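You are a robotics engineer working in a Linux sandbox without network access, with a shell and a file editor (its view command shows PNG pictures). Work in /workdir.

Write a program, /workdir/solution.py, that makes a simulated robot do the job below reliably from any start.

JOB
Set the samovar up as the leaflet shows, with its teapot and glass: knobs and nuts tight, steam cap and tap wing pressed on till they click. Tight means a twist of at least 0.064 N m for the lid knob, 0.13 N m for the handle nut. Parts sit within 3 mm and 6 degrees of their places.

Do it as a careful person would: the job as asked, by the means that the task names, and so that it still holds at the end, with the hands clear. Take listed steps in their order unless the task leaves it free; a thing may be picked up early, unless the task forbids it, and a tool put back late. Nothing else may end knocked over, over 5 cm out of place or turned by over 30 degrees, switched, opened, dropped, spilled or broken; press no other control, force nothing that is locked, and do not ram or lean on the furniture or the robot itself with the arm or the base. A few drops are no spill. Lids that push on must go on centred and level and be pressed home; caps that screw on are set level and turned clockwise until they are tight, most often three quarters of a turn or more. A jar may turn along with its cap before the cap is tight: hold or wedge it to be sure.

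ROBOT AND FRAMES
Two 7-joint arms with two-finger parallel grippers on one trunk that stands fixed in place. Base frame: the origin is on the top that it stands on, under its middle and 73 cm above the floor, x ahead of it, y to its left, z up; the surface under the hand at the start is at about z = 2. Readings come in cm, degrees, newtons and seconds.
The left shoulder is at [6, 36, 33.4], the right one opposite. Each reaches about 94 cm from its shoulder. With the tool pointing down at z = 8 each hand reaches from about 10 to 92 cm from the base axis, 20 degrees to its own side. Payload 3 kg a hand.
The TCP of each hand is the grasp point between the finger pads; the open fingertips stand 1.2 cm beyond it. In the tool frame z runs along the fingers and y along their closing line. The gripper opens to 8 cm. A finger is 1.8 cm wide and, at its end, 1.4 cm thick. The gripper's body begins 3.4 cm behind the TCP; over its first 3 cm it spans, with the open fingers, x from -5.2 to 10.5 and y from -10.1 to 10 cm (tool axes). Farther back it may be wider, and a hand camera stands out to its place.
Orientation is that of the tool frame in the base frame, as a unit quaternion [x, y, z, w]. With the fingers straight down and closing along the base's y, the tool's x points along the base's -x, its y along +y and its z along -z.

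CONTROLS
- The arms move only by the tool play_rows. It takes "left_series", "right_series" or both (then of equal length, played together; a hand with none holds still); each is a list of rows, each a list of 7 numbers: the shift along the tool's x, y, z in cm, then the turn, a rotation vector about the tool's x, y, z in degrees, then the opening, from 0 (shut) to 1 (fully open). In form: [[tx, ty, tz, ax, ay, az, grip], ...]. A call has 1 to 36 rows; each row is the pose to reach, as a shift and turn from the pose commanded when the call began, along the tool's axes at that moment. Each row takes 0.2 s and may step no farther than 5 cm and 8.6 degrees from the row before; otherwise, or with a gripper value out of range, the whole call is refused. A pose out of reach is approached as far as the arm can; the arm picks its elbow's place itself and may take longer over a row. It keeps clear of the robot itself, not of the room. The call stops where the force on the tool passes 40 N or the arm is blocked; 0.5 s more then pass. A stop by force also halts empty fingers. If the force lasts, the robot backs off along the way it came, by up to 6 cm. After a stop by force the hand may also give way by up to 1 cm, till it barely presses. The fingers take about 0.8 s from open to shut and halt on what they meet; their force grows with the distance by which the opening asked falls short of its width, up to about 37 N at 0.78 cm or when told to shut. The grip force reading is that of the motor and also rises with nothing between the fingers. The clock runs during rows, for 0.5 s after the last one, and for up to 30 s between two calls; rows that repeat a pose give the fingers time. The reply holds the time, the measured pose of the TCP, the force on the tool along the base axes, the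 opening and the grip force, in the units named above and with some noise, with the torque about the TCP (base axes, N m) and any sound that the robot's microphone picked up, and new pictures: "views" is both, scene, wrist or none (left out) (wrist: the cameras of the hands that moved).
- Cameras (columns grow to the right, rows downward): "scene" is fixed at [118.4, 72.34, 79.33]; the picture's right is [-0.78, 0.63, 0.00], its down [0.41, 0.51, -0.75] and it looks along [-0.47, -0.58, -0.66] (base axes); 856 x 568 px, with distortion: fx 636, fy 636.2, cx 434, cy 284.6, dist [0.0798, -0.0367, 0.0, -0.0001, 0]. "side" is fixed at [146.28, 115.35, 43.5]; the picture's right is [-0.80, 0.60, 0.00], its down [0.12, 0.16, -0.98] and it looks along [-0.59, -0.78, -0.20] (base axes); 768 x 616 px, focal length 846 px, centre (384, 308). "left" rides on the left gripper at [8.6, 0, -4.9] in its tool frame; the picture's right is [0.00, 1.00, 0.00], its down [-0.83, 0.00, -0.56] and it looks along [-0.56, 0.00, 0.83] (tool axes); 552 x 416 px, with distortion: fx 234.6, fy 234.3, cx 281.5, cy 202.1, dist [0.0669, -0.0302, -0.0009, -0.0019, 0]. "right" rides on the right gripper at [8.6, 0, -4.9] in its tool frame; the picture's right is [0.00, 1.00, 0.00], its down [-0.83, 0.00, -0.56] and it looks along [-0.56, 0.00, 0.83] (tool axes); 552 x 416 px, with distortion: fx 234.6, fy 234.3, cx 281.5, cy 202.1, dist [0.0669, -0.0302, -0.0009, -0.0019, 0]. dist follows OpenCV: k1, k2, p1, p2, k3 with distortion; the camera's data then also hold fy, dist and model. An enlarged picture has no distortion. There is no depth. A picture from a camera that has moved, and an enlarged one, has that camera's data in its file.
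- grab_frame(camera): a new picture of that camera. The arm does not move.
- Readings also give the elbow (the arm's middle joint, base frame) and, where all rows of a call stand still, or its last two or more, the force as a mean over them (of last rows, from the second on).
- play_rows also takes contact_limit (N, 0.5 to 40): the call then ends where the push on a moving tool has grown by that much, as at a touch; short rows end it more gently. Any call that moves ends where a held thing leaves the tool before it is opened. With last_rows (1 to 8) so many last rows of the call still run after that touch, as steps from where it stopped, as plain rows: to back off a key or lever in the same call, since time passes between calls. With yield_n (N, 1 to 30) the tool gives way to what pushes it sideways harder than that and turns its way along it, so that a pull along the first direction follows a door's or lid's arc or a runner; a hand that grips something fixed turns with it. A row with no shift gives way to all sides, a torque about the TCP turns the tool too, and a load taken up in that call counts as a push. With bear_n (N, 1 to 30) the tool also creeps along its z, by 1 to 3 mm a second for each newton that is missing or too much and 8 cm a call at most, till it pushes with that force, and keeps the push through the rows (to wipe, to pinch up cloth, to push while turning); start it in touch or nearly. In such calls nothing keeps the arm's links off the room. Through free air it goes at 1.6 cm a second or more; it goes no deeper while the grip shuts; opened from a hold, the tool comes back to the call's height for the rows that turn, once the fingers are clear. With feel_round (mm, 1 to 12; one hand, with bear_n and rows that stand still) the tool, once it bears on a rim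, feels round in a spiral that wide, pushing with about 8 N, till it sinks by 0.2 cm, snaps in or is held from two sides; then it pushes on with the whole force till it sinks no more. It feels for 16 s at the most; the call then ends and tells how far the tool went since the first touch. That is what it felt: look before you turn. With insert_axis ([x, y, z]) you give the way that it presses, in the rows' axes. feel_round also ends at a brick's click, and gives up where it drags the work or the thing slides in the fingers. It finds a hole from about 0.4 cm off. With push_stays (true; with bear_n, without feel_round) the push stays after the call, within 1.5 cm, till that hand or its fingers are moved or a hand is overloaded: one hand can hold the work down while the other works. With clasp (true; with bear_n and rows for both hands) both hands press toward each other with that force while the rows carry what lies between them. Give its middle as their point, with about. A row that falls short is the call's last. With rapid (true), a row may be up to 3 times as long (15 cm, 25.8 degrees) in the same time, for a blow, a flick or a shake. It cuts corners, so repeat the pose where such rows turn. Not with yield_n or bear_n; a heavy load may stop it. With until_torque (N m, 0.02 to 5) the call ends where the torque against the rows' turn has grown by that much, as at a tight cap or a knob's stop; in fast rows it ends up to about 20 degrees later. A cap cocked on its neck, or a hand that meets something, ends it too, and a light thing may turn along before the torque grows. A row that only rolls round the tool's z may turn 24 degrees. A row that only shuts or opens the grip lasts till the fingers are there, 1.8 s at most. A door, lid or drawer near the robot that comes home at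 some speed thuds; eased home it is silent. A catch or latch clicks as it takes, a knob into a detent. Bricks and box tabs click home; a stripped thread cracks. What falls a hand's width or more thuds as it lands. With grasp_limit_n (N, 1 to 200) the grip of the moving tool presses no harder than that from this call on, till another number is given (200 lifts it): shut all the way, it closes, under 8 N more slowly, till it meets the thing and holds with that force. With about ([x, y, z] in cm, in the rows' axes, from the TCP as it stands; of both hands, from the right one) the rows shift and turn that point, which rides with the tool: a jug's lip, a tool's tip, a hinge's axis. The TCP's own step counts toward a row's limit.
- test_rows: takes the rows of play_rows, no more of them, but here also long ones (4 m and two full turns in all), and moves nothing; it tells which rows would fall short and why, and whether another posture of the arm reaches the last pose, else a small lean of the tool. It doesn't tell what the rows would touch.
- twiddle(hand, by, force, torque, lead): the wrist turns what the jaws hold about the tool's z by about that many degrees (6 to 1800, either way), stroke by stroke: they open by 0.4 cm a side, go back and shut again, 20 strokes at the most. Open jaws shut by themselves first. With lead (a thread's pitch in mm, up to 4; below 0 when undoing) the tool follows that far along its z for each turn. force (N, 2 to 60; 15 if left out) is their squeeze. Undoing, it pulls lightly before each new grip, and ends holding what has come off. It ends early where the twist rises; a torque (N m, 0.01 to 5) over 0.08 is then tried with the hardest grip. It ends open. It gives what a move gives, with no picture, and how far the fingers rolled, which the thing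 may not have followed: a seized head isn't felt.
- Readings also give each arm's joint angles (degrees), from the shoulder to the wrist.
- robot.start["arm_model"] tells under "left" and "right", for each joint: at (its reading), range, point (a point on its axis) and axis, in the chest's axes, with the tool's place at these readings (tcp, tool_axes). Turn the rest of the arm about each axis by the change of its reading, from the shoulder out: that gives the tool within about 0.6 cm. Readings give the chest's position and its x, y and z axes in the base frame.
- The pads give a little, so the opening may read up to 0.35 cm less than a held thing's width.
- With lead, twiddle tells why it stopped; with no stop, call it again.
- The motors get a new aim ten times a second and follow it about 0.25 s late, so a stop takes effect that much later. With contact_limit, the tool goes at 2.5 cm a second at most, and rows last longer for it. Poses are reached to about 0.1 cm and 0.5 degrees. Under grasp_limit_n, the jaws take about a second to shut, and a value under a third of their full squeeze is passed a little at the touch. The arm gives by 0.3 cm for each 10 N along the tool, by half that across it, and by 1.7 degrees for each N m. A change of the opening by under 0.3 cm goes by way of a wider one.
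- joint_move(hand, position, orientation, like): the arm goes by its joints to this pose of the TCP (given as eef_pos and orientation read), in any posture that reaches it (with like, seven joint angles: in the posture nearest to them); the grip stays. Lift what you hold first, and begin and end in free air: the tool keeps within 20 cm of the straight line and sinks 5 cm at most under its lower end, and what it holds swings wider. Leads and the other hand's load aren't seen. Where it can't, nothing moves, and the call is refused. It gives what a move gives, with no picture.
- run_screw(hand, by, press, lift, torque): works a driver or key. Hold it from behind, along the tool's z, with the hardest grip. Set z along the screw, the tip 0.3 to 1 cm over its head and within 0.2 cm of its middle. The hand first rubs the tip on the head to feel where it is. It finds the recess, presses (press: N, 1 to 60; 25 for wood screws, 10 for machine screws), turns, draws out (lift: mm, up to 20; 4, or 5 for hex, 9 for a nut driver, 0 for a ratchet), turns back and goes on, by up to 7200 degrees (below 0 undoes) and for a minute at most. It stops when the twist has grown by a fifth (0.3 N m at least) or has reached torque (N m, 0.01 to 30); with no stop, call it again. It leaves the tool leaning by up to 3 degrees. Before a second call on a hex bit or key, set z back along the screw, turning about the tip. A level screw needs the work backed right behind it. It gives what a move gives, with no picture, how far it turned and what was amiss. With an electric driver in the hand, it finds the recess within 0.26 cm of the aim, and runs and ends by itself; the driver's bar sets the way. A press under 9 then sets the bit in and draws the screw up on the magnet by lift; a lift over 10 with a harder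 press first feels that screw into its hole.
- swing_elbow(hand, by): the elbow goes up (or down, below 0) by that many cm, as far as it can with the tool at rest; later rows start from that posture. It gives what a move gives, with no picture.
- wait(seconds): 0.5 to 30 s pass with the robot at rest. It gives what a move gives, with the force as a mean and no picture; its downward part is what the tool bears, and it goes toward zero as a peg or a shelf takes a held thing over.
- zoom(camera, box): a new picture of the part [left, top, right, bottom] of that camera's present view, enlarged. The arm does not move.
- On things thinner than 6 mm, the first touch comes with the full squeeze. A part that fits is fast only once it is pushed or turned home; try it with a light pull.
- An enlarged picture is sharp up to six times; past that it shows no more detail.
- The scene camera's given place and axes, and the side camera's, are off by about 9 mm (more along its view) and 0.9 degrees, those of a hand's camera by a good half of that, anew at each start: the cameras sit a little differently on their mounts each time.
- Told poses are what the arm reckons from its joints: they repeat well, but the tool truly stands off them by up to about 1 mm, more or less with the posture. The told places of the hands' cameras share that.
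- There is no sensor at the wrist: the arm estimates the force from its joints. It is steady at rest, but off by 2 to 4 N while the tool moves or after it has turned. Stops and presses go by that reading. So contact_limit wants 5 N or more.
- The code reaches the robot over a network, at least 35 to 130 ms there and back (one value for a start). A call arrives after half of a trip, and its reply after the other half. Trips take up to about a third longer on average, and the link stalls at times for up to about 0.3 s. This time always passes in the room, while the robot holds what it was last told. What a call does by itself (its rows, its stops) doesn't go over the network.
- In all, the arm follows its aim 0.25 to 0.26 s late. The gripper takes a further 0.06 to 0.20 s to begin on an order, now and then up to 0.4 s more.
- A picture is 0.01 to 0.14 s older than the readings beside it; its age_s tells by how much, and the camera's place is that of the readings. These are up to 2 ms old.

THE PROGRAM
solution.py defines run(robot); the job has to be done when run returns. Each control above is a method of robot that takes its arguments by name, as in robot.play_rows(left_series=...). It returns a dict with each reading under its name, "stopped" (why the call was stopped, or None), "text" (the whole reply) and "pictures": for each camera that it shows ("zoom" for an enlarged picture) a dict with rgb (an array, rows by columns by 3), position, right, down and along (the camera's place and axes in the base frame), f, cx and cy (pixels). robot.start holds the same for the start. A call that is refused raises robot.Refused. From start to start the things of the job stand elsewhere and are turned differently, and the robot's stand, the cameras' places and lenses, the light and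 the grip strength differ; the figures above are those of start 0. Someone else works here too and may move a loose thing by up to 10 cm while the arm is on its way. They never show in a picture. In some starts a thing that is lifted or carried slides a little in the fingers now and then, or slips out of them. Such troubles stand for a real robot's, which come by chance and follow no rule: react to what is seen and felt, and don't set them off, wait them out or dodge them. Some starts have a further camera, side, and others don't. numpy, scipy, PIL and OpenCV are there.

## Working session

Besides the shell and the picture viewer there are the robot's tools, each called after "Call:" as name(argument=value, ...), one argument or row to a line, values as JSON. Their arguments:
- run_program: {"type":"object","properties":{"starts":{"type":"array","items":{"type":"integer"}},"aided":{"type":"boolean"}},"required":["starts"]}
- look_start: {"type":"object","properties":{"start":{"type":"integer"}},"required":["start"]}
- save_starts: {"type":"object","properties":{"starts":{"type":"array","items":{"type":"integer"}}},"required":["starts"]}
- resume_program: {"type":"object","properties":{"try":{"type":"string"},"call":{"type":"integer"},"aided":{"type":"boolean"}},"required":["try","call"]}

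Start 0 reads:
clock: 0.0
left_eef_pos: [48.93, 29.48, 34.02]
left_orientation: [0.0, 1.0, 0.0, 0.0]
left_wrist_force: [0.0, 0.0, 0.0]
left_wrist_torque: [0.0, 0.0, 0.0]
left_finger_gap: 8.0
left_grasp_force: 0.1
left_joint angles: [5.2, -19.9, 3.3, 138.6, 1.3, 61.3, 7.6]
left_elbow: [2.9, 35.8, 65.9]
right_eef_pos: [65.04, -22.19, 35.64]
right_orientation: [0.0, 1.0, 0.0, -0.001]
right_wrist_force: [0.0, 0.0, 0.0]
right_wrist_torque: [0.0, 0.0, 0.0]
right_finger_gap: 8.0
right_grasp_force: 0.1
right_joint angles: [8.4, 9.2, 5.1, 103.1, -0.9, 67.8, 13.7]
right_elbow: [18.91, -33.38, 63.29]
chest position: [0.02, -0.01, 33.4]
chest axes: [[1.0, 0.0, 0.0], [0.0, 1.0, 0.0], [0.0, 0.0, 1.0]]
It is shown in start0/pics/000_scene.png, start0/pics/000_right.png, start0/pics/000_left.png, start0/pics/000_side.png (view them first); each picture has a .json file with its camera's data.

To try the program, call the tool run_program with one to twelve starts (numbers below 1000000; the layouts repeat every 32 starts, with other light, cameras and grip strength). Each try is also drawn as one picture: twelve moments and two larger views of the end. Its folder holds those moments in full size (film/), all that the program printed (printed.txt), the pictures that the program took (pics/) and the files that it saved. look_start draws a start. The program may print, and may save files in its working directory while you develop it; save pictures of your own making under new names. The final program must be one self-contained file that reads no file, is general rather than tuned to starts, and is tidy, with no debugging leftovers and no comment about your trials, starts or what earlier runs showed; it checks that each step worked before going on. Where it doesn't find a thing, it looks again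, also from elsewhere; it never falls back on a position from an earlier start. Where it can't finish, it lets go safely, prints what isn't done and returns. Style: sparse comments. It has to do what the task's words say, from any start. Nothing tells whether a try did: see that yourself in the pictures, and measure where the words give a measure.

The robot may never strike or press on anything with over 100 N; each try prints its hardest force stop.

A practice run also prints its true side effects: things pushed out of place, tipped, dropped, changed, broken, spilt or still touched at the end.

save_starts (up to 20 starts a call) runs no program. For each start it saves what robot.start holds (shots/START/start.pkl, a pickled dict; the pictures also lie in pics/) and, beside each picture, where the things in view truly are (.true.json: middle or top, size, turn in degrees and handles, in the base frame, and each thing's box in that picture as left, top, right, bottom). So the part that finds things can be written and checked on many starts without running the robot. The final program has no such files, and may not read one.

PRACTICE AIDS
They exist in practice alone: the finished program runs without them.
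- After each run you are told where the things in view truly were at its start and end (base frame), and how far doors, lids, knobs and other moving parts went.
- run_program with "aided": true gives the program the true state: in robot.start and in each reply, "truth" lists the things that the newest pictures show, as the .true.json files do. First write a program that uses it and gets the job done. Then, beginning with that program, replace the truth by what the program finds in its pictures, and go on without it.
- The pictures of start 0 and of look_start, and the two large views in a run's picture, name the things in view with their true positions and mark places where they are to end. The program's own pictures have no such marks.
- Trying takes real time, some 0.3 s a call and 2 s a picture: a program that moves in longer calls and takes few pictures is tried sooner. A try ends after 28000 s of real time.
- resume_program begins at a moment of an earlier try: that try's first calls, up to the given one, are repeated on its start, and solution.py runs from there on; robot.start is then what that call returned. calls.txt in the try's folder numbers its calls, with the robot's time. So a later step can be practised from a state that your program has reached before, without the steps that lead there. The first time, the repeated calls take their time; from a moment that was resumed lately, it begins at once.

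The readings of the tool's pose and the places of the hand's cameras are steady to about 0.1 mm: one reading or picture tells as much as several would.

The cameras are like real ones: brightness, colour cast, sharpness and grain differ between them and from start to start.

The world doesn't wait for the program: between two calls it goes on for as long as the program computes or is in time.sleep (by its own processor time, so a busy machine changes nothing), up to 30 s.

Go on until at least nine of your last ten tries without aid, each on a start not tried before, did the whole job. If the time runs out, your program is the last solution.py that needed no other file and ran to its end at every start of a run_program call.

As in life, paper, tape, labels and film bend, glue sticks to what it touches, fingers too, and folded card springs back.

```bash
cd /workdir; ls -laR . | head -50; cat start0/pics/*.json; nproc; free -g; python3 -V; pip list 2>/dev/null
```

```text
.:
total 16
drwxr-xr-x  4 agent agent 4096 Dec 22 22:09 .
drwxr-xr-x 22 root  root  4096 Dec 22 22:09 ..
drwxr-xr-x  2 agent agent 4096 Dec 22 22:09 pics
drwxr-xr-x  3 agent agent 4096 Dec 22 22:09 start0

./pics:
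total 8
drwxr-xr-x 2 agent agent 4096 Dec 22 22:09 .
drwxr-xr-x 4 agent agent 4096 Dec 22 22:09 ..

./start0:
total 12
drwxr-xr-x 3 agent agent 4096 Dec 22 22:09 .
drwxr-xr-x 4 agent agent 4096 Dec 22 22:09 ..
drwxr-xr-x 2 agent agent 4096 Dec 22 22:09 pics

./start0/pics:
total 2068
drwxr-xr-x 2 agent agent   4096 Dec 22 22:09 .
drwxr-xr-x 3 agent agent   4096 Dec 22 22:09 ..
-rw-r--r-- 1 agent agent    272 Jan  1  1970 000_left.json
-rw-r--r-- 1 agent agent 290623 Jan  1  1970 000_left.png
-rw-r--r-- 1 agent agent    273 Jan  1  1970 000_right.json
-rw-r--r-- 1 agent agent 315829 Jan  1  1970 000_right.png
-rw-r--r-- 1 agent agent    271 Jan  1  1970 000_scene.json
-rw-r--r-- 1 agent agent 716061 Jan  1  1970 000_scene.png
-rw-r--r-- 1 agent agent    196 Jan  1  1970 000_side.json
-rw-r--r-- 1 agent agent 762777 Jan  1  1970 000_side.png
{"position": [40.35, 29.45, 38.91], "right": [-0.001, 1.0, 0.0018], "down": [0.8262, -0.0001, 0.5634], "along": [0.5634, 0.0021, -0.8262], "f": 234.6, "cx": 281.5, "cy": 202.1, "fy": 234.3, "dist": [0.0669, -0.0302, -0.0009, -0.0019, 0], "model": "radial", "age_s": 0.115}{"position": [56.52, -22.21, 40.48], "right": [-0.001, 1.0, 0.0021], "down": [0.8266, -0.0004, 0.5628], "along": [0.5628, 0.0022, -0.8266], "f": 234.6, "cx": 281.5, "cy": 202.1, "fy": 234.3, "dist": [0.0669, -0.0302, -0.0009, -0.0019, 0], "model": "radial", "age_s": 0.089}{"position": [118.4, 72.34, 79.33], "right": [-0.7771, 0.6293, 0.0], "down": [0.4146, 0.5119, -0.7524], "along": [-0.4735, -0.5847, -0.6587], "f": 636.0, "cx": 434.0, "cy": 284.6, "fy": 636.2, "dist": [0.0798, -0.0367, 0.0, -0.0001, 0], "model": "radial", "age_s": 0.082}{"position": [146.28, 115.35, 43.5], "right": [-0.8011, 0.5986, 0.0], "down": [0.1223, 0.1637, -0.9789], "along": [-0.5859, -0.7842,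 -0.2043], "f": 846.2, "cx": 384.0, "cy": 308.0, "age_s": 0.105}2
               total        used        free      shared  buff/cache   available
Mem:               3           0           3           0           0           3
Swap:              0           0           0
Python 3.13.15
```

View /workdir/start0/pics/000_scene.png

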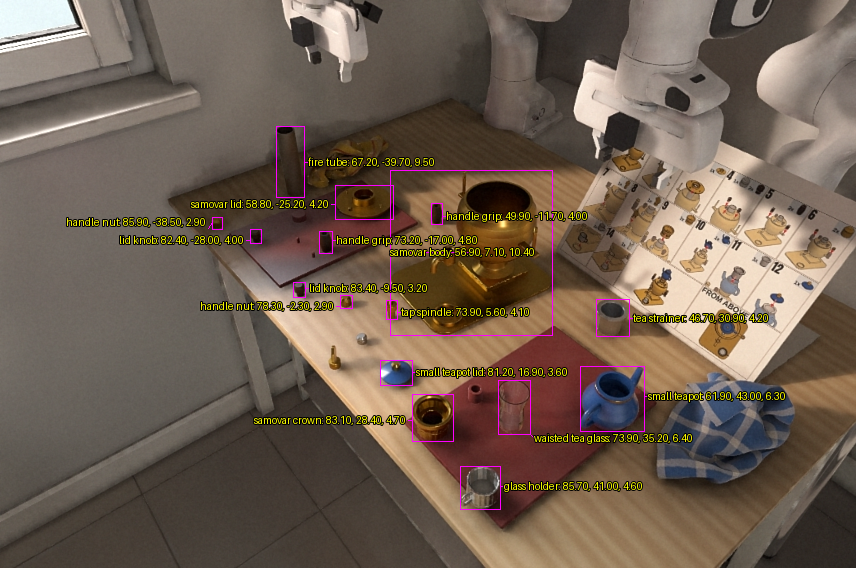

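View /workdir/start0/pics/000_right.png

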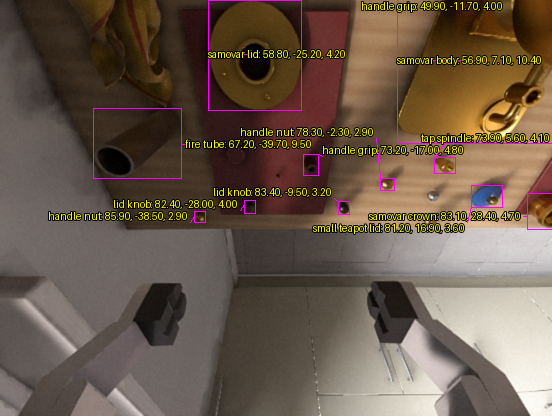

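View /workdir/start0/pics/000_left.png

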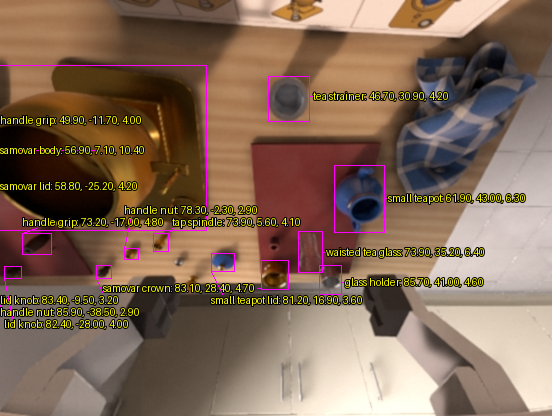

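View /workdir/start0/pics/000_side.png

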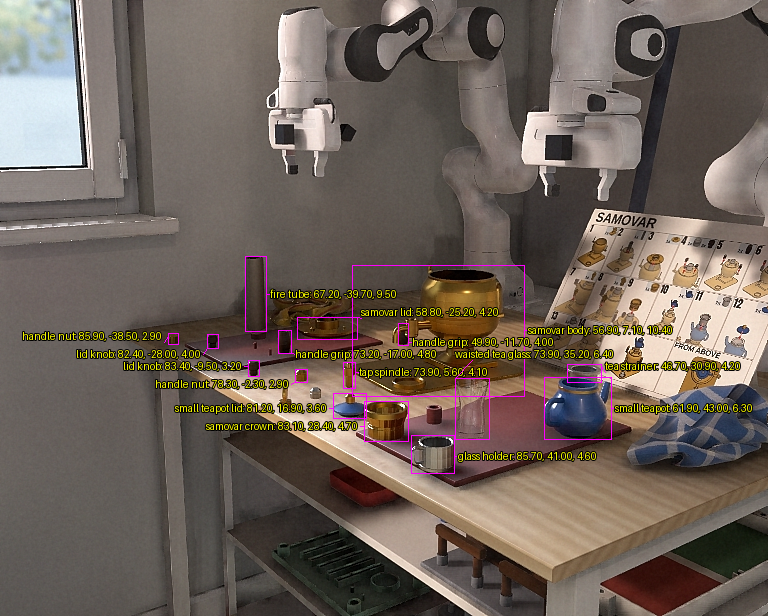

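Call:
save_starts(
  starts=[0,1,2,3,4,5,6,7,8,9,10,11,12,13,14,15],
)

```text
shots/0: start.pkl, pics/000_scene.true.json, pics/000_right.true.json, pics/000_left.true.json, pics/000_side.true.json
shots/1: start.pkl, pics/000_scene.true.json, pics/000_right.true.json, pics/000_left.true.json, pics/000_side.true.json
shots/2: start.pkl, pics/000_scene.true.json, pics/000_right.true.json, pics/000_left.true.json, pics/000_side.true.json
shots/3: start.pkl, pics/000_scene.true.json, pics/000_right.true.json, pics/000_left.true.json, pics/000_side.true.json
shots/4: start.pkl, pics/000_scene.true.json, pics/000_right.true.json, pics/000_left.true.json, pics/000_side.true.json
shots/5: start.pkl, pics/000_scene.true.json, pics/000_right.true.json, pics/000_left.true.json, pics/000_side.true.json
shots/6: start.pkl, pics/000_scene.true.json, pics/000_right.true.json, pics/000_left.true.json, pics/000_side.true.json
shots/7: start.pkl, pics/000_scene.true.json, pics/000_right.true.json, pics/000_left.true.json, pics/000_side.true.json
shots/8: start.pkl, pics/000_scene.true.json, pics/000_right.true.json, pics/000_left.true.json, pics/000_side.true.json
shots/9: start.pkl, pics/000_scene.true.json, pics/000_right.true.json, pics/000_left.true.json, pics/000_side.true.json
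shots/10: start.pkl, pics/000_scene.true.json, pics/000_right.true.json, pics/000_left.true.json, pics/000_side.true.json
shots/11: start.pkl, pics/000_scene.true.json, pics/000_right.true.json, pics/000_left.true.json, pics/000_side.true.json
shots/12: start.pkl, pics/000_scene.true.json, pics/000_right.true.json, pics/000_left.true.json, pics/000_side.true.json
shots/13: start.pkl, pics/000_scene.true.json, pics/000_right.true.json, pics/000_left.true.json, pics/000_side.true.json
shots/14: start.pkl, pics/000_scene.true.json, pics/000_right.true.json, pics/000_left.true.json, pics/000_side.true.json
shots/15: start.pkl, pics/000_scene.true.json, pics/000_right.true.json, pics/000_left.true.json, pics/000_side.true.json
```

Call:
save_starts(
  starts=[16,17,18,19,20,21,22,23,24,25,26,27,28,29,30,31],
)

```text
shots/16: start.pkl, pics/000_scene.true.json, pics/000_right.true.json, pics/000_left.true.json, pics/000_side.true.json
shots/17: start.pkl, pics/000_scene.true.json, pics/000_right.true.json, pics/000_left.true.json, pics/000_side.true.json
shots/18: start.pkl, pics/000_scene.true.json, pics/000_right.true.json, pics/000_left.true.json, pics/000_side.true.json
shots/19: start.pkl, pics/000_scene.true.json, pics/000_right.true.json, pics/000_left.true.json, pics/000_side.true.json
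shots/20: start.pkl, pics/000_scene.true.json, pics/000_right.true.json, pics/000_left.true.json, pics/000_side.true.json
shots/21: start.pkl, pics/000_scene.true.json, pics/000_right.true.json, pics/000_left.true.json, pics/000_side.true.json
shots/22: start.pkl, pics/000_scene.true.json, pics/000_right.true.json, pics/000_left.true.json, pics/000_side.true.json
shots/23: start.pkl, pics/000_scene.true.json, pics/000_right.true.json, pics/000_left.true.json, pics/000_side.true.json
shots/24: start.pkl, pics/000_scene.true.json, pics/000_right.true.json, pics/000_left.true.json, pics/000_side.true.json
shots/25: start.pkl, pics/000_scene.true.json, pics/000_right.true.json, pics/000_left.true.json, pics/000_side.true.json
shots/26: start.pkl, pics/000_scene.true.json, pics/000_right.true.json, pics/000_left.true.json, pics/000_side.true.json
shots/27: start.pkl, pics/000_scene.true.json, pics/000_right.true.json, pics/000_left.true.json, pics/000_side.true.json
shots/28: start.pkl, pics/000_scene.true.json, pics/000_right.true.json, pics/000_left.true.json, pics/000_side.true.json
shots/29: start.pkl, pics/000_scene.true.json, pics/000_right.true.json, pics/000_left.true.json, pics/000_side.true.json
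shots/30: start.pkl, pics/000_scene.true.json, pics/000_right.true.json, pics/000_left.true.json, pics/000_side.true.json
shots/31: start.pkl, pics/000_scene.true.json, pics/000_right.true.json, pics/000_left.true.json, pics/000_side.true.json
```

```bash
cd /workdir; mkdir -p dev v; cat > dev/mont.py <<'E'
import sys, numpy as np, cv2
def mont(ims, cols, out, scale=1.0, labels=None):
    ims=[cv2.imread(i) if isinstance(i,str) else i for i in ims]
    ims=[cv2.resize(i,None,fx=scale,fy=scale,interpolation=cv2.INTER_AREA if scale<1 else cv2.INTER_CUBIC) for i in ims]
    h=max(i.shape[0] for i in ims); w=max(i.shape[1] for i in ims)
    rows=(len(ims)+cols-1)//cols
    M=np.zeros((rows*h,cols*w,3),np.uint8)
    for k,i in enumerate(ims):
        if i.ndim==2: i=cv2.cvtColor(i,cv2.COLOR_GRAY2BGR)
        i=i.copy()
        if labels: cv2.putText(i,str(labels[k]),(3,14),0,0.5,(0,255,255),1)
        M[k//cols*h:k//cols*h+i.shape[0],k%cols*w:k%cols*w+i.shape[1]]=i
    cv2.imwrite(out,M)
if __name__=='__main__':
    mont(sys.argv[4:],int(sys.argv[2]),sys.argv[1],float(sys.argv[3]),[s.split('/')[-1][:-4] for s in sys.argv[4:]])
E
python3 dev/mont.py v/a.png 2 1 shots/{1,2,3,4,5,6}/pics/000_scene.png
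python3 - <<'E'
import json,glob,collections
for s in range(32):
    T={}
    for f in glob.glob(f'/workdir/shots/{s}/pics/*.true.json'):
        for t in json.load(open(f))['things']:
            T[(t['name'],tuple(t['centre']))]=t
    if s<4:
        for k,t in sorted(T.items()): print(s,{a:b for a,b in t.items() if a!='box'})
    else:
        b=[t for t in T.values() if t['name']=='samovar body'][0]
        print(s,len(T),b['centre'],b['size'],b['yaw'])
E
```

```text
0 {'name': 'fire tube', 'centre': [67.2, -39.7, 9.5], 'size': [3.8, 3.8, 15.0], 'yaw': 12.0, 'tilt': 0, 'foot_top_z': [2.0, 17.0]}
0 {'name': 'glass holder', 'centre': [85.7, 41.0, 4.6], 'size': [6.4, 4.3, 3.5], 'yaw': 4.0, 'tilt': 0, 'foot_top_z': [2.8, 6.4]}
0 {'name': 'handle grip', 'centre': [49.9, -11.7, 4.0], 'size': [2.2, 2.2, 4.0], 'yaw': -42.0, 'tilt': 0, 'foot_top_z': [2.0, 6.0]}
0 {'name': 'handle grip', 'centre': [73.2, -17.0, 4.8], 'size': [2.2, 2.2, 4.0], 'yaw': 94.0, 'tilt': 0, 'foot_top_z': [2.8, 6.8]}
0 {'name': 'handle nut', 'centre': [78.3, -2.3, 2.9], 'size': [1.9, 1.9, 1.8], 'yaw': -45.0, 'tilt': 0, 'foot_top_z': [2.0, 3.8]}
0 {'name': 'handle nut', 'centre': [85.9, -38.5, 2.9], 'size': [1.9, 1.9, 1.8], 'yaw': 165.0, 'tilt': 0, 'foot_top_z': [2.0, 3.8]}
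0 {'name': 'lid knob', 'centre': [82.4, -28.0, 4.0], 'size': [1.9, 1.9, 2.4], 'yaw': 68.0, 'tilt': 0, 'foot_top_z': [2.8, 5.2]}
0 {'name': 'lid knob', 'centre': [83.4, -9.5, 3.2], 'size': [1.9, 1.9, 2.4], 'yaw': -57.0, 'tilt': 0, 'foot_top_z': [2.0, 4.4]}
0 {'name': 'samovar body', 'centre': [56.9, 7.1, 10.4], 'size': [22.4, 26.0, 16.8], 'yaw': 84.0, 'tilt': 0, 'foot_top_z': [2.0, 18.8]}
0 {'name': 'samovar crown', 'centre': [83.1, 28.4, 4.7], 'size': [5.8, 5.8, 3.8], 'yaw': -75.0, 'tilt': 0, 'foot_top_z': [2.8, 6.6]}
0 {'name': 'samovar lid', 'centre': [58.8, -25.2, 4.2], 'size': [12.0, 11.7, 2.8], 'yaw': 107.0, 'tilt': 0, 'foot_top_z': [2.8, 5.6]}
0 {'name': 'small teapot', 'centre': [61.9, 43.0, 6.3], 'size': [13.4, 8.0, 7.0], 'yaw': 2.0, 'tilt': 0, 'foot_top_z': [2.8, 9.8]}
0 {'name': 'small teapot lid', 'centre': [81.2, 16.9, 3.6], 'size': [5.0, 5.0, 3.1], 'yaw': -163.0, 'tilt': 0, 'foot_top_z': [2.0, 5.1]}
0 {'name': 'tap spindle', 'centre': [73.9, 5.6, 4.1], 'size': [1.9, 1.9, 4.1], 'yaw': 99.0, 'tilt': 0, 'foot_top_z': [2.0, 6.1]}
0 {'name': 'tea strainer', 'centre': [46.7, 30.9, 4.2], 'size': [5.2, 5.2, 4.4], 'yaw': -178.0, 'tilt': 0, 'foot_top_z': [2.0, 6.4]}
0 {'name': 'waisted tea glass', 'centre': [73.9, 35.2, 6.4], 'size': [4.4, 4.4, 7.2], 'yaw': -166.0, 'tilt': 0, 'foot_top_z': [2.8, 10.0]}
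1 {'name': 'fire tube', 'centre': [70.9, -47.2, 9.5], 'size': [3.8, 3.8, 15.0], 'yaw': -76.0, 'tilt': 0, 'foot_top_z': [2.0, 17.0]}
1 {'name': 'glass holder', 'centre': [82.3, 27.8, 4.6], 'size': [6.4, 4.3, 3.5], 'yaw': -96.0, 'tilt': 0, 'foot_top_z': [2.8, 6.4]}
1 {'name': 'handle grip', 'centre': [82.2, -44.1, 4.8], 'size': [2.2, 2.2, 4.0], 'yaw': 171.0, 'tilt': 0, 'foot_top_z': [2.8, 6.8]}
1 {'name': 'handle grip', 'centre': [84.9, -2.8, 4.0], 'size': [2.2, 2.2, 4.0], 'yaw': 15.0, 'tilt': 0, 'foot_top_z': [2.0, 6.0]}
1 {'name': 'handle nut', 'centre': [60.4, -43.1, 3.7], 'size': [1.9, 1.9, 1.8], 'yaw': -120.0, 'tilt': 0, 'foot_top_z': [2.8, 4.6]}
1 {'name': 'handle nut', 'centre': [80.9, -50.1, 2.9], 'size': [1.9, 1.9, 1.8], 'yaw': -69.0, 'tilt': 0, 'foot_top_z': [2.0, 3.8]}
1 {'name': 'lid knob', 'centre': [50.4, -3.6, 3.2], 'size': [1.9, 1.9, 2.4], 'yaw': -132.0, 'tilt': 0, 'foot_top_z': [2.0, 4.4]}
1 {'name': 'lid knob', 'centre': [78.0, -19.8, 3.2], 'size': [1.9, 1.9, 2.4], 'yaw': -39.0, 'tilt': 0, 'foot_top_z': [2.0, 4.4]}
1 {'name': 'samovar body', 'centre': [67.0, -4.7, 10.4], 'size': [22.4, 26.0, 16.8], 'yaw': 90.0, 'tilt': 0, 'foot_top_z': [2.0, 18.8]}
1 {'name': 'samovar crown', 'centre': [57.0, 14.8, 4.5], 'size': [5.8, 5.8, 3.8], 'yaw': -126.0, 'tilt': 16, 'foot_top_z': [1.6, 7.4]}
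1 {'name': 'samovar lid', 'centre': [59.3, -25.0, 4.2], 'size': [12.0, 11.7, 2.8], 'yaw': -4.0, 'tilt': 0, 'foot_top_z': [2.8, 5.6]}
1 {'name': 'small teapot', 'centre': [54.0, 26.7, 6.3], 'size': [13.4, 8.0, 7.0], 'yaw': 166.0, 'tilt': 0, 'foot_top_z': [2.8, 9.8]}
1 {'name': 'small teapot lid', 'centre': [77.3, 44.2, 3.6], 'size': [5.0, 5.0, 3.1], 'yaw': -89.0, 'tilt': 0, 'foot_top_z': [2.0, 5.1]}
1 {'name': 'tap spindle', 'centre': [78.4, 16.9, 4.9], 'size': [1.9, 1.9, 4.1], 'yaw': -15.0, 'tilt': 0, 'foot_top_z': [2.8, 6.9]}
1 {'name': 'tea strainer', 'centre': [65.4, 22.4, 5.0], 'size': [5.2, 5.2, 4.4], 'yaw': -89.0, 'tilt': 0, 'foot_top_z': [2.8, 7.2]}
1 {'name': 'waisted tea glass', 'centre': [73.6, 24.6, 6.4], 'size': [4.4, 4.4, 7.2], 'yaw': -75.0, 'tilt': 0, 'foot_top_z': [2.8, 10.0]}
2 {'name': 'fire tube', 'centre': [68.7, -38.0, 10.3], 'size': [3.8, 3.8, 15.0], 'yaw': -94.0, 'tilt': 0, 'foot_top_z': [2.8, 17.8]}
2 {'name': 'glass holder', 'centre': [73.0, 27.6, 4.6], 'size': [6.4, 4.3, 3.5], 'yaw': 24.0, 'tilt': 0, 'foot_top_z': [2.8, 6.4]}
2 {'name': 'handle grip', 'centre': [80.7, -4.9, 4.0], 'size': [2.2, 2.2, 4.0], 'yaw': 154.0, 'tilt': 0, 'foot_top_z': [2.0, 6.0]}
2 {'name': 'handle grip', 'centre': [83.0, -31.1, 4.8], 'size': [2.2, 2.2, 4.0], 'yaw': 163.0, 'tilt': 0, 'foot_top_z': [2.8, 6.8]}
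2 {'name': 'handle nut', 'centre': [85.2, 3.5, 2.9], 'size': [1.9, 1.9, 1.8], 'yaw': 124.0, 'tilt': 0, 'foot_top_z': [2.0, 3.8]}
2 {'name': 'handle nut', 'centre': [85.5, -49.2, 2.9], 'size': [1.9, 1.9, 1.8], 'yaw': 120.0, 'tilt': 0, 'foot_top_z': [2.0, 3.8]}
2 {'name': 'lid knob', 'centre': [52.4, -25.3, 2.9], 'size': [1.9, 1.9, 2.4], 'yaw': -84.0, 'tilt': 90, 'foot_top_z': [1.8, 4.1]}
2 {'name': 'lid knob', 'centre': [72.8, -32.5, 4.0], 'size': [1.9, 1.9, 2.4], 'yaw': 71.0, 'tilt': 0, 'foot_top_z': [2.8, 5.2]}
2 {'name': 'samovar body', 'centre': [60.5, -6.0, 10.4], 'size': [22.4, 26.0, 16.8], 'yaw': 101.0, 'tilt': 0, 'foot_top_z': [2.0, 18.8]}
2 {'name': 'samovar crown', 'centre': [52.0, 14.9, 4.4], 'size': [5.8, 5.8, 3.8], 'yaw': -17.0, 'tilt': 12, 'foot_top_z': [1.7, 7.0]}
2 {'name': 'samovar lid', 'centre': [57.1, -39.5, 4.2], 'size': [12.0, 11.7, 2.8], 'yaw': -86.0, 'tilt': 0, 'foot_top_z': [2.8, 5.6]}
2 {'name': 'small teapot', 'centre': [58.8, 27.9, 6.3], 'size': [13.4, 8.0, 7.0], 'yaw': 177.0, 'tilt': 0, 'foot_top_z': [2.8, 9.8]}
2 {'name': 'small teapot lid', 'centre': [82.3, 15.2, 4.4], 'size': [5.0, 5.0, 3.1], 'yaw': -169.0, 'tilt': 0, 'foot_top_z': [2.8, 5.9]}
2 {'name': 'tap spindle', 'centre': [89.5, 29.9, 4.1], 'size': [1.9, 1.9, 4.1], 'yaw': 179.0, 'tilt': 0, 'foot_top_z': [2.0, 6.1]}
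2 {'name': 'tea strainer', 'centre': [60.4, 16.4, 5.0], 'size': [5.2, 5.2, 4.4], 'yaw': 94.0, 'tilt': 0, 'foot_top_z': [2.8, 7.2]}
2 {'name': 'waisted tea glass', 'centre': [71.5, 41.5, 5.6], 'size': [4.4, 4.4, 7.2], 'yaw': -10.0, 'tilt': 0, 'foot_top_z': [2.0, 9.2]}
3 {'name': 'fire tube', 'centre': [81.5, -33.5, 10.3], 'size': [3.8, 3.8, 15.0], 'yaw': -167.0, 'tilt': 0, 'foot_top_z': [2.8, 17.8]}
3 {'name': 'glass holder', 'centre': [74.4, 54.6, 3.8], 'size': [6.4, 4.3, 3.5], 'yaw': 31.0, 'tilt': 0, 'foot_top_z': [2.0, 5.6]}
3 {'name': 'handle grip', 'centre': [78.5, -26.1, 4.8], 'size': [2.2, 2.2, 4.0], 'yaw': 46.0, 'tilt': 0, 'foot_top_z': [2.8, 6.8]}
3 {'name': 'handle grip', 'centre': [87.3, -20.4, 3.0], 'size': [2.2, 2.2, 4.0], 'yaw': -81.0, 'tilt': 90, 'foot_top_z': [1.6, 4.5]}
3 {'name': 'handle nut', 'centre': [71.6, -26.5, 3.7], 'size': [1.9, 1.9, 1.8], 'yaw': 125.0, 'tilt': 0, 'foot_top_z': [2.8, 4.6]}
3 {'name': 'handle nut', 'centre': [74.9, -41.1, 2.9], 'size': [1.9, 1.9, 1.8], 'yaw': 45.0, 'tilt': 0, 'foot_top_z': [2.0, 3.8]}
3 {'name': 'lid knob', 'centre': [81.6, -17.0, 4.0], 'size': [1.9, 1.9, 2.4], 'yaw': 116.0, 'tilt': 0, 'foot_top_z': [2.8, 5.2]}
3 {'name': 'lid knob', 'centre': [86.5, -0.4, 3.2], 'size': [1.9, 1.9, 2.4], 'yaw': -11.0, 'tilt': 0, 'foot_top_z': [2.0, 4.4]}
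3 {'name': 'samovar body', 'centre': [66.8, 4.4, 10.4], 'size': [22.4, 26.0, 16.8], 'yaw': 90.0, 'tilt': 0, 'foot_top_z': [2.0, 18.8]}
3 {'name': 'samovar crown', 'centre': [46.9, 27.5, 3.9], 'size': [5.8, 5.8, 3.8], 'yaw': -80.0, 'tilt': 0, 'foot_top_z': [2.0, 5.8]}
3 {'name': 'samovar lid', 'centre': [56.3, -22.7, 4.2], 'size': [12.0, 11.7, 2.8], 'yaw': -43.0, 'tilt': 0, 'foot_top_z': [2.8, 5.6]}
3 {'name': 'small teapot', 'centre': [61.1, 39.3, 6.3], 'size': [13.4, 8.0, 7.0], 'yaw': 180.0, 'tilt': 0, 'foot_top_z': [2.8, 9.8]}
3 {'name': 'small teapot lid', 'centre': [84.5, 18.3, 3.6], 'size': [5.0, 5.0, 3.1], 'yaw': -5.0, 'tilt': 0, 'foot_top_z': [2.0, 5.1]}
3 {'name': 'tap spindle', 'centre': [50.0, 12.5, 4.1], 'size': [1.9, 1.9, 4.1], 'yaw': -120.0, 'tilt': 0, 'foot_top_z': [2.0, 6.1]}
3 {'name': 'tea strainer', 'centre': [79.5, 32.7, 5.0], 'size': [5.2, 5.2, 4.4], 'yaw': 55.0, 'tilt': 0, 'foot_top_z': [2.8, 7.2]}
3 {'name': 'waisted tea glass', 'centre': [80.2, 43.1, 6.4], 'size': [4.4, 4.4, 7.2], 'yaw': -76.0, 'tilt': 0, 'foot_top_z': [2.8, 10.0]}
4 16 [65.9, -3.9, 10.4] [22.4, 26.0, 16.8] -91.0
5 16 [71.1, 5.0, 10.4] [22.4, 26.0, 16.8] 89.0
6 16 [67.0, 5.3, 10.4] [22.4, 26.0, 16.8] 90.0
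7 16 [56.6, 2.5, 10.4] [22.4, 26.0, 16.8] -85.0
8 16 [70.4, 1.8, 10.4] [22.4, 26.0, 16.8] -180.0
9 16 [68.3, 8.6, 10.4] [22.4, 26.0, 16.8] -180.0
10 16 [67.5, 6.0, 10.4] [22.4, 26.0, 16.8] -91.0
11 16 [67.0, -4.7, 10.4] [22.4, 26.0, 16.8] 90.0
12 16 [58.5, 2.7, 10.4] [22.4, 26.0, 16.8] -87.0
13 16 [64.0, 0.2, 10.4] [22.4, 26.0, 16.8] 92.0
14 16 [66.7, 0.7, 10.4] [22.4, 26.0, 16.8] 88.0
15 16 [66.0, -3.7, 10.4] [22.4, 26.0, 16.8] 87.0
16 16 [60.9, 1.5, 10.4] [22.4, 26.0, 16.8] 88.0
17 16 [67.0, 5.3, 10.4] [22.4, 26.0, 16.8] 90.0
18 16 [64.8, 4.2, 10.4] [22.4, 26.0, 16.8] 80.0
19 16 [67.0, 5.3, 10.4] [22.4, 26.0, 16.8] 90.0
20 16 [66.6, 4.2, 10.4] [22.4, 26.0, 16.8] 89.0
21 16 [65.5, 5.8, 10.4] [22.4, 26.0, 16.8] 88.0
22 16 [68.4, 6.4, 10.4] [22.4, 26.0, 16.8] 84.0
23 16 [67.0, 5.3, 10.4] [22.4, 26.0, 16.8] 90.0
24 16 [74.9, 6.5, 10.4] [22.4, 26.0, 16.8] 88.0
25 16 [63.2, 9.2, 10.4] [22.4, 26.0, 16.8] -91.0
26 16 [67.0, 5.3, 10.4] [22.4, 26.0, 16.8] 90.0
27 16 [61.6, 4.6, 10.4] [22.4, 26.0, 16.8] 104.0
28 16 [69.4, 5.5, 10.4] [22.4, 26.0, 16.8] 90.0
29 16 [62.4, 5.4, 10.4] [22.4, 26.0, 16.8] 91.0
30 16 [57.5, 8.2, 10.4] [22.4, 26.0, 16.8] 3.0
31 16 [61.8, 4.1, 10.4] [22.4, 26.0, 16.8] -89.0
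```

View /workdir/v/a.png

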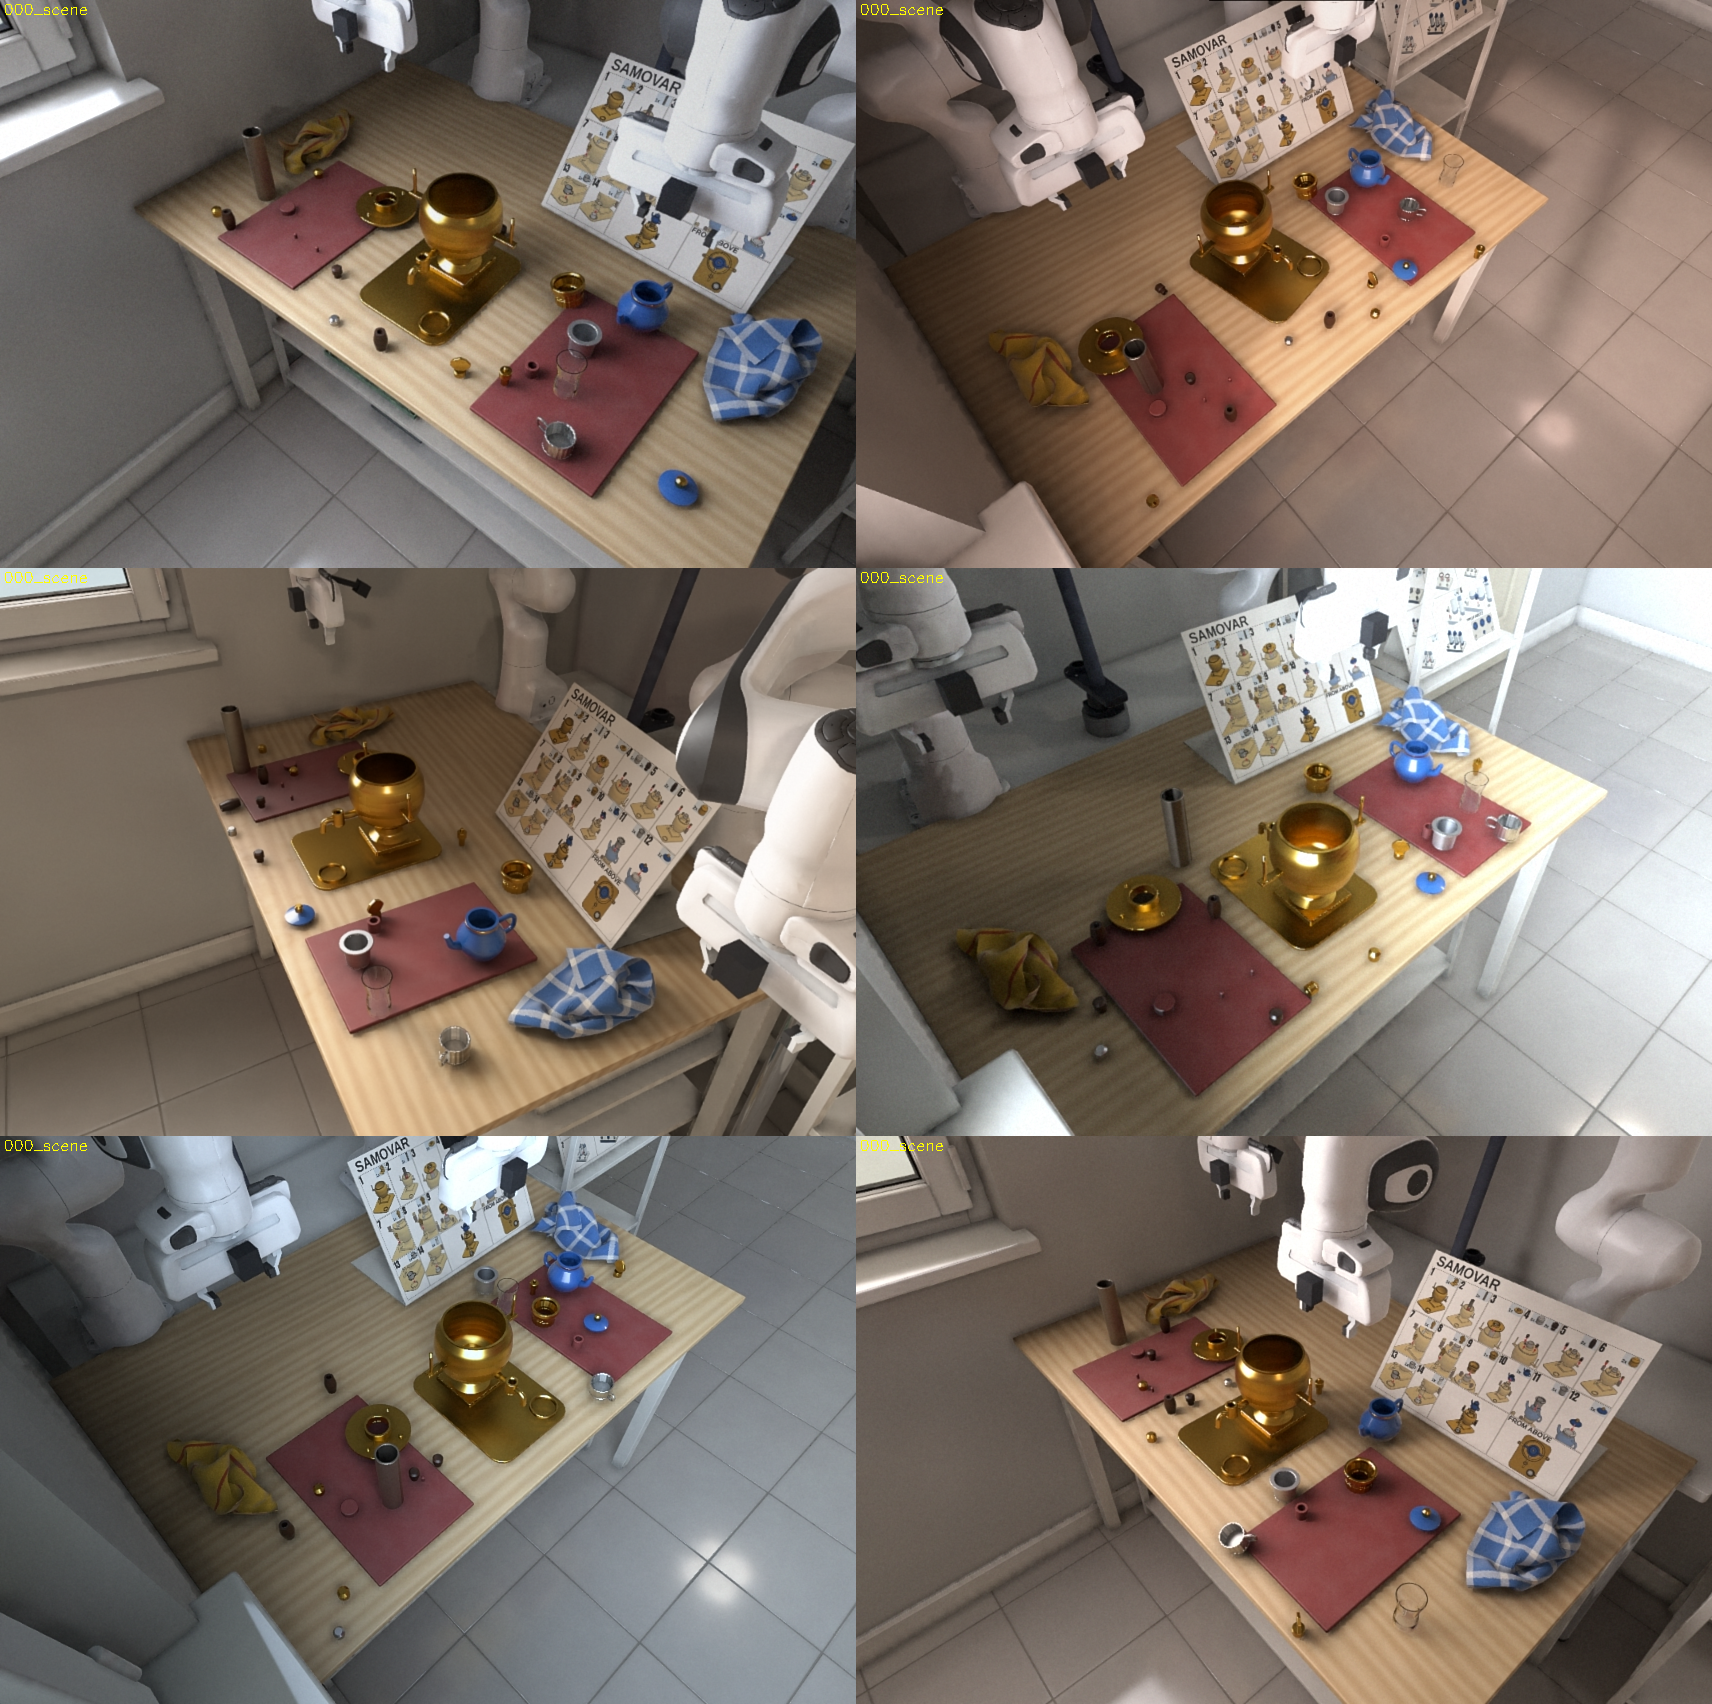

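```bash
cd /workdir; cat > dev/truth.py <<'E'
import json,glob,collections,pickle
def truth(s):
    T={}
    for f in glob.glob(f'/workdir/shots/{s}/pics/*.true.json'):
        for t in json.load(open(f))['things']:
            T[(t['name'],tuple(t['centre']))]=t
    return [T[k] for k in sorted(T)]
def start(s): return pickle.load(open(f'/workdir/shots/{s}/start.pkl','rb'))
E
python3 - <<'E'
import sys; sys.path.insert(0,'dev')
from truth import *
import numpy as np
by=collections.defaultdict(list)
for s in range(32):
    T=truth(s)
    d=start(s)
    print(s,[(t['name'],t['tilt'],t['centre']) for t in T if t['tilt']>1], d['left_eef_pos'],d['right_eef_pos'],list(d['pictures']), d['pictures']['left']['f'], d['pictures']['left']['rgb'].shape)
    for t in T: by[t['name']].append(t['centre']+t['size'])
for n,v in by.items():
    v=np.array(v); print(n,v.min(0),v.max(0))
E
```

```text
0 [] [48.93, 29.48, 34.02] [65.04, -22.19, 35.64] ['scene', 'right', 'left', 'side'] 234.6 (416, 552, 3)
1 [('samovar crown', 16, [57.0, 14.8, 4.5])] [61.41, 29.0, 30.34] [57.21, -29.14, 32.73] ['scene', 'right', 'left', 'side'] 234.6 (416, 552, 3)
2 [('lid knob', 90, [52.4, -25.3, 2.9]), ('samovar crown', 12, [52.0, 14.9, 4.4])] [51.49, 19.92, 31.86] [50.98, -29.42, 35.19] ['scene', 'right', 'left', 'side'] 234.6 (416, 552, 3)
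3 [('handle grip', 90, [87.3, -20.4, 3.0])] [55.01, 79.17, 30.77] [61.84, -26.23, 33.92] ['scene', 'right', 'left', 'side'] 234.6 (416, 552, 3)
4 [('handle nut', 90, [84.1, -16.9, 2.9])] [61.85, 10.92, 36.55] [45.85, -39.83, 39.07] ['scene', 'right', 'left', 'side'] 234.6 (416, 552, 3)
5 [('glass holder', 12, [85.9, 21.3, 4.1])] [59.82, 13.57, 35.29] [49.76, -25.92, 35.88] ['scene', 'right', 'left', 'side'] 234.6 (416, 552, 3)
6 [('glass holder', 20, [85.8, 25.1, 4.6])] [61.18, 17.7, 32.33] [46.97, -22.61, 33.1] ['scene', 'right', 'left', 'side'] 234.6 (416, 552, 3)
7 [('handle nut', 87, [87.5, -37.6, 2.9]), ('samovar crown', 17, [52.6, 24.2, 4.5]), ('samovar lid', 5, [52.7, -18.2, 3.9])] [52.31, 14.71, 37.66] [56.98, -29.77, 34.58] ['scene', 'right', 'left', 'side'] 234.6 (416, 552, 3)
8 [] [55.57, 14.96, 36.76] [57.49, -29.58, 35.39] ['scene', 'right', 'left', 'side'] 234.6 (416, 552, 3)
9 [('fire tube', 90, [72.5, -44.1, 3.9]), ('samovar lid', 8, [52.9, -24.0, 4.1])] [50.5, 25.55, 39.39] [44.93, -25.35, 35.85] ['scene', 'right', 'left', 'side'] 234.6 (416, 552, 3)
10 [('fire tube', 90, [66.5, -43.4, 3.9]), ('glass holder', 20, [85.7, 44.5, 4.6]), ('tea strainer', 81, [66.6, 18.7, 4.2])] [64.0, 22.86, 31.65] [50.2, -24.74, 30.44] ['scene', 'right', 'left', 'side'] 234.6 (416, 552, 3)
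11 [('fire tube', 90, [73.9, -54.6, 3.8])] [61.04, 17.6, 34.2] [57.5, -32.1, 29.92] ['scene', 'right', 'left', 'side'] 234.6 (416, 552, 3)
12 [] [47.76, 21.45, 33.07] [54.07, -25.49, 32.06] ['scene', 'right', 'left', 'side'] 234.6 (416, 552, 3)
13 [] [56.54, 15.91, 31.22] [57.41, -28.11, 36.01] ['scene', 'right', 'left', 'side'] 234.6 (416, 552, 3)
14 [] [57.48, 18.05, 36.14] [52.32, -31.86, 35.15] ['scene', 'right', 'left', 'side'] 234.6 (416, 552, 3)
15 [('handle nut', 87, [79.3, -45.6, 2.9]), ('samovar crown', 19, [52.8, 19.0, 4.6]), ('samovar lid', 7, [52.0, -32.0, 4.0]), ('tea strainer', 17, [87.1, 18.5, 4.6]), ('waisted tea glass', 82, [73.5, 8.7, 4.2])] [61.6, 19.77, 35.35] [50.41, -28.92, 30.25] ['scene', 'right', 'left', 'side'] 234.6 (416, 552, 3)
16 [('glass holder', 16, [87.8, 42.3, 4.1]), ('handle nut', 87, [75.2, -12.4, 2.9])] [58.4, 27.57, 35.91] [53.15, -23.94, 35.54] ['scene', 'right', 'left', 'side'] 234.6 (416, 552, 3)
17 [('glass holder', 18, [84.5, 45.5, 4.0]), ('handle grip', 90, [75.7, -10.0, 3.0]), ('samovar crown', 11, [54.7, 21.7, 4.3]), ('samovar lid', 6, [53.3, -16.3, 4.0])] [48.34, 18.34, 32.46] [57.09, -23.8, 39.09] ['scene', 'right', 'left', 'side'] 234.6 (416, 552, 3)
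18 [] [58.48, 20.13, 33.21] [54.19, -27.64, 30.3] ['scene', 'right', 'left', 'side'] 234.6 (416, 552, 3)
19 [('samovar lid', 6, [55.3, -14.9, 4.0])] [60.08, 15.6, 35.29] [62.98, -30.16, 36.46] ['scene', 'right', 'left', 'side'] 234.6 (416, 552, 3)
20 [('samovar lid', 7, [55.9, -15.5, 4.0])] [60.89, 15.41, 28.8] [55.5, -26.99, 39.28] ['scene', 'right', 'left', 'side'] 234.6 (416, 552, 3)
21 [] [63.92, 26.48, 38.98] [50.57, -30.15, 38.5] ['scene', 'right', 'left', 'side'] 234.6 (416, 552, 3)
22 [('lid knob', 90, [87.6, -14.1, 2.9]), ('samovar crown', 14, [53.1, 29.6, 4.4]), ('samovar lid', 8, [52.4, -21.9, 4.1])] [61.02, 30.13, 35.18] [57.14, -20.51, 33.39] ['scene', 'right', 'left', 'side'] 234.6 (416, 552, 3)
23 [] [59.77, 19.07, 32.59] [46.67, -30.88, 30.59] ['scene', 'right', 'left', 'side'] 234.6 (416, 552, 3)
24 [('glass holder', 15, [85.5, 46.5, 4.2]), ('handle grip', 90, [65.1, -37.1, 3.0]), ('samovar lid', 9, [53.1, -20.7, 4.2]), ('waisted tea glass', 87, [60.9, 18.3, 4.0])] [57.69, 30.54, 39.77] [59.64, -23.88, 37.45] ['scene', 'right', 'left', 'side'] 234.6 (416, 552, 3)
25 [] [53.01, 23.59, 32.58] [49.23, -18.16, 31.11] ['scene', 'right', 'left', 'side'] 234.6 (416, 552, 3)
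26 [('samovar crown', 19, [67.0, 23.2, 4.6]), ('samovar lid', 5, [52.8, -13.8, 3.9]), ('small teapot lid', 2, [84.4, 21.9, 3.6])] [51.11, 14.51, 33.19] [49.69, -25.51, 34.32] ['scene', 'right', 'left', 'side'] 234.6 (416, 552, 3)
27 [('handle grip', 90, [61.6, -10.0, 3.0]), ('handle nut', 87, [78.9, -12.2, 2.9]), ('samovar lid', 7, [52.3, -18.6, 4.1])] [49.16, 68.67, 33.19] [53.72, -25.81, 37.2] ['scene', 'right', 'left', 'side'] 234.6 (416, 552, 3)
28 [] [58.1, 21.18, 32.97] [52.64, -25.63, 33.6] ['scene', 'right', 'left', 'side'] 234.6 (416, 552, 3)
29 [('samovar lid', 7, [52.5, -17.9, 4.0]), ('waisted tea glass', 87, [84.5, 19.1, 3.9])] [55.17, 21.56, 33.95] [52.07, -20.81, 29.39] ['scene', 'right', 'left', 'side'] 234.6 (416, 552, 3)
30 [('lid knob', 3, [74.3, -29.3, 4.0])] [61.53, 32.61, 39.15] [53.02, -19.92, 32.42] ['scene', 'right', 'left', 'side'] 234.6 (416, 552, 3)
31 [('glass holder', 13, [87.1, 35.5, 4.2]), ('samovar crown', 15, [52.3, 28.3, 4.5]), ('samovar lid', 8, [53.0, -27.2, 4.1])] [65.79, 15.01, 35.0] [54.89, -37.03, 32.3] ['scene', 'right', 'left', 'side'] 234.6 (416, 552, 3)
fire tube [ 48.7 -54.6   3.8   3.8   3.8  15. ] [87.  -3.2 10.3  3.8  3.8 15. ]
glass holder [69.2  1.3  3.8  6.4  4.3  3.5] [88.8 56.2  4.6  6.4  4.3  3.5]
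handle grip [ 47.5 -44.9   3.    2.2   2.2   4. ] [88.7 12.1  4.8  2.2  2.2  4. ]
handle nut [ 49.3 -50.1   2.9   1.9   1.9   1.8] [88.7 10.7  3.7  1.9  1.9  1.8]
lid knob [ 48.2 -44.8   2.9   1.9   1.9   2.4] [88.5 12.9  4.   1.9  1.9  2.4]
samovar body [56.6 -6.  10.4 22.4 26.  16.8] [74.9  9.2 10.4 22.4 26.  16.8]
samovar crown [46.9 -3.1  3.9  5.8  5.8  3.8] [83.1 42.   4.7  5.8  5.8  3.8]
samovar lid [ 52.  -39.5   3.9  12.   11.7   2.8] [ 67.6 -13.8   4.2  12.   11.7   2.8]
small teapot [47.5 22.1  5.5 13.4  8.   7. ] [83.8 43.   6.3 13.4  8.   7. ]
small teapot lid [59.7 10.1  3.6  5.   5.   3.1] [85.3 53.3  4.4  5.   5.   3.1]
tap spindle [47.2  5.3  4.1  1.9  1.9  4.1] [89.5 54.9  4.9  1.9  1.9  4.1]
tea strainer [46.   7.5  4.2  5.2  5.2  4.4] [87.1 48.8  5.   5.2  5.2  4.4]
waisted tea glass [47.2  6.   3.9  4.4  4.4  7.2] [85.5 50.9  6.4  4.4  4.4  7.2]
```

```bash
cd /workdir; cat > solution.py <<'E'
import numpy as np, os, time, sys
def run(robot):
    print(os.getcwd(), os.cpu_count(), sys.version)
    print([k for k in robot.start])
    print(robot.start.get('truth'))
    for box in ([510,105,660,205],[600,130,750,230],[670,165,820,265],[505,175,655,275],[590,200,740,300],[650,230,800,330],[560,250,725,365]):
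        t=time.time()
        r=robot.zoom(camera='scene',box=box)
        p=r['pictures']['zoom']
        print(time.time()-t,{a:(b if a!='rgb' else b.shape) for a,b in p.items()})
    print(r['text']); print(list(r))
E
```

```text
(no output)
```

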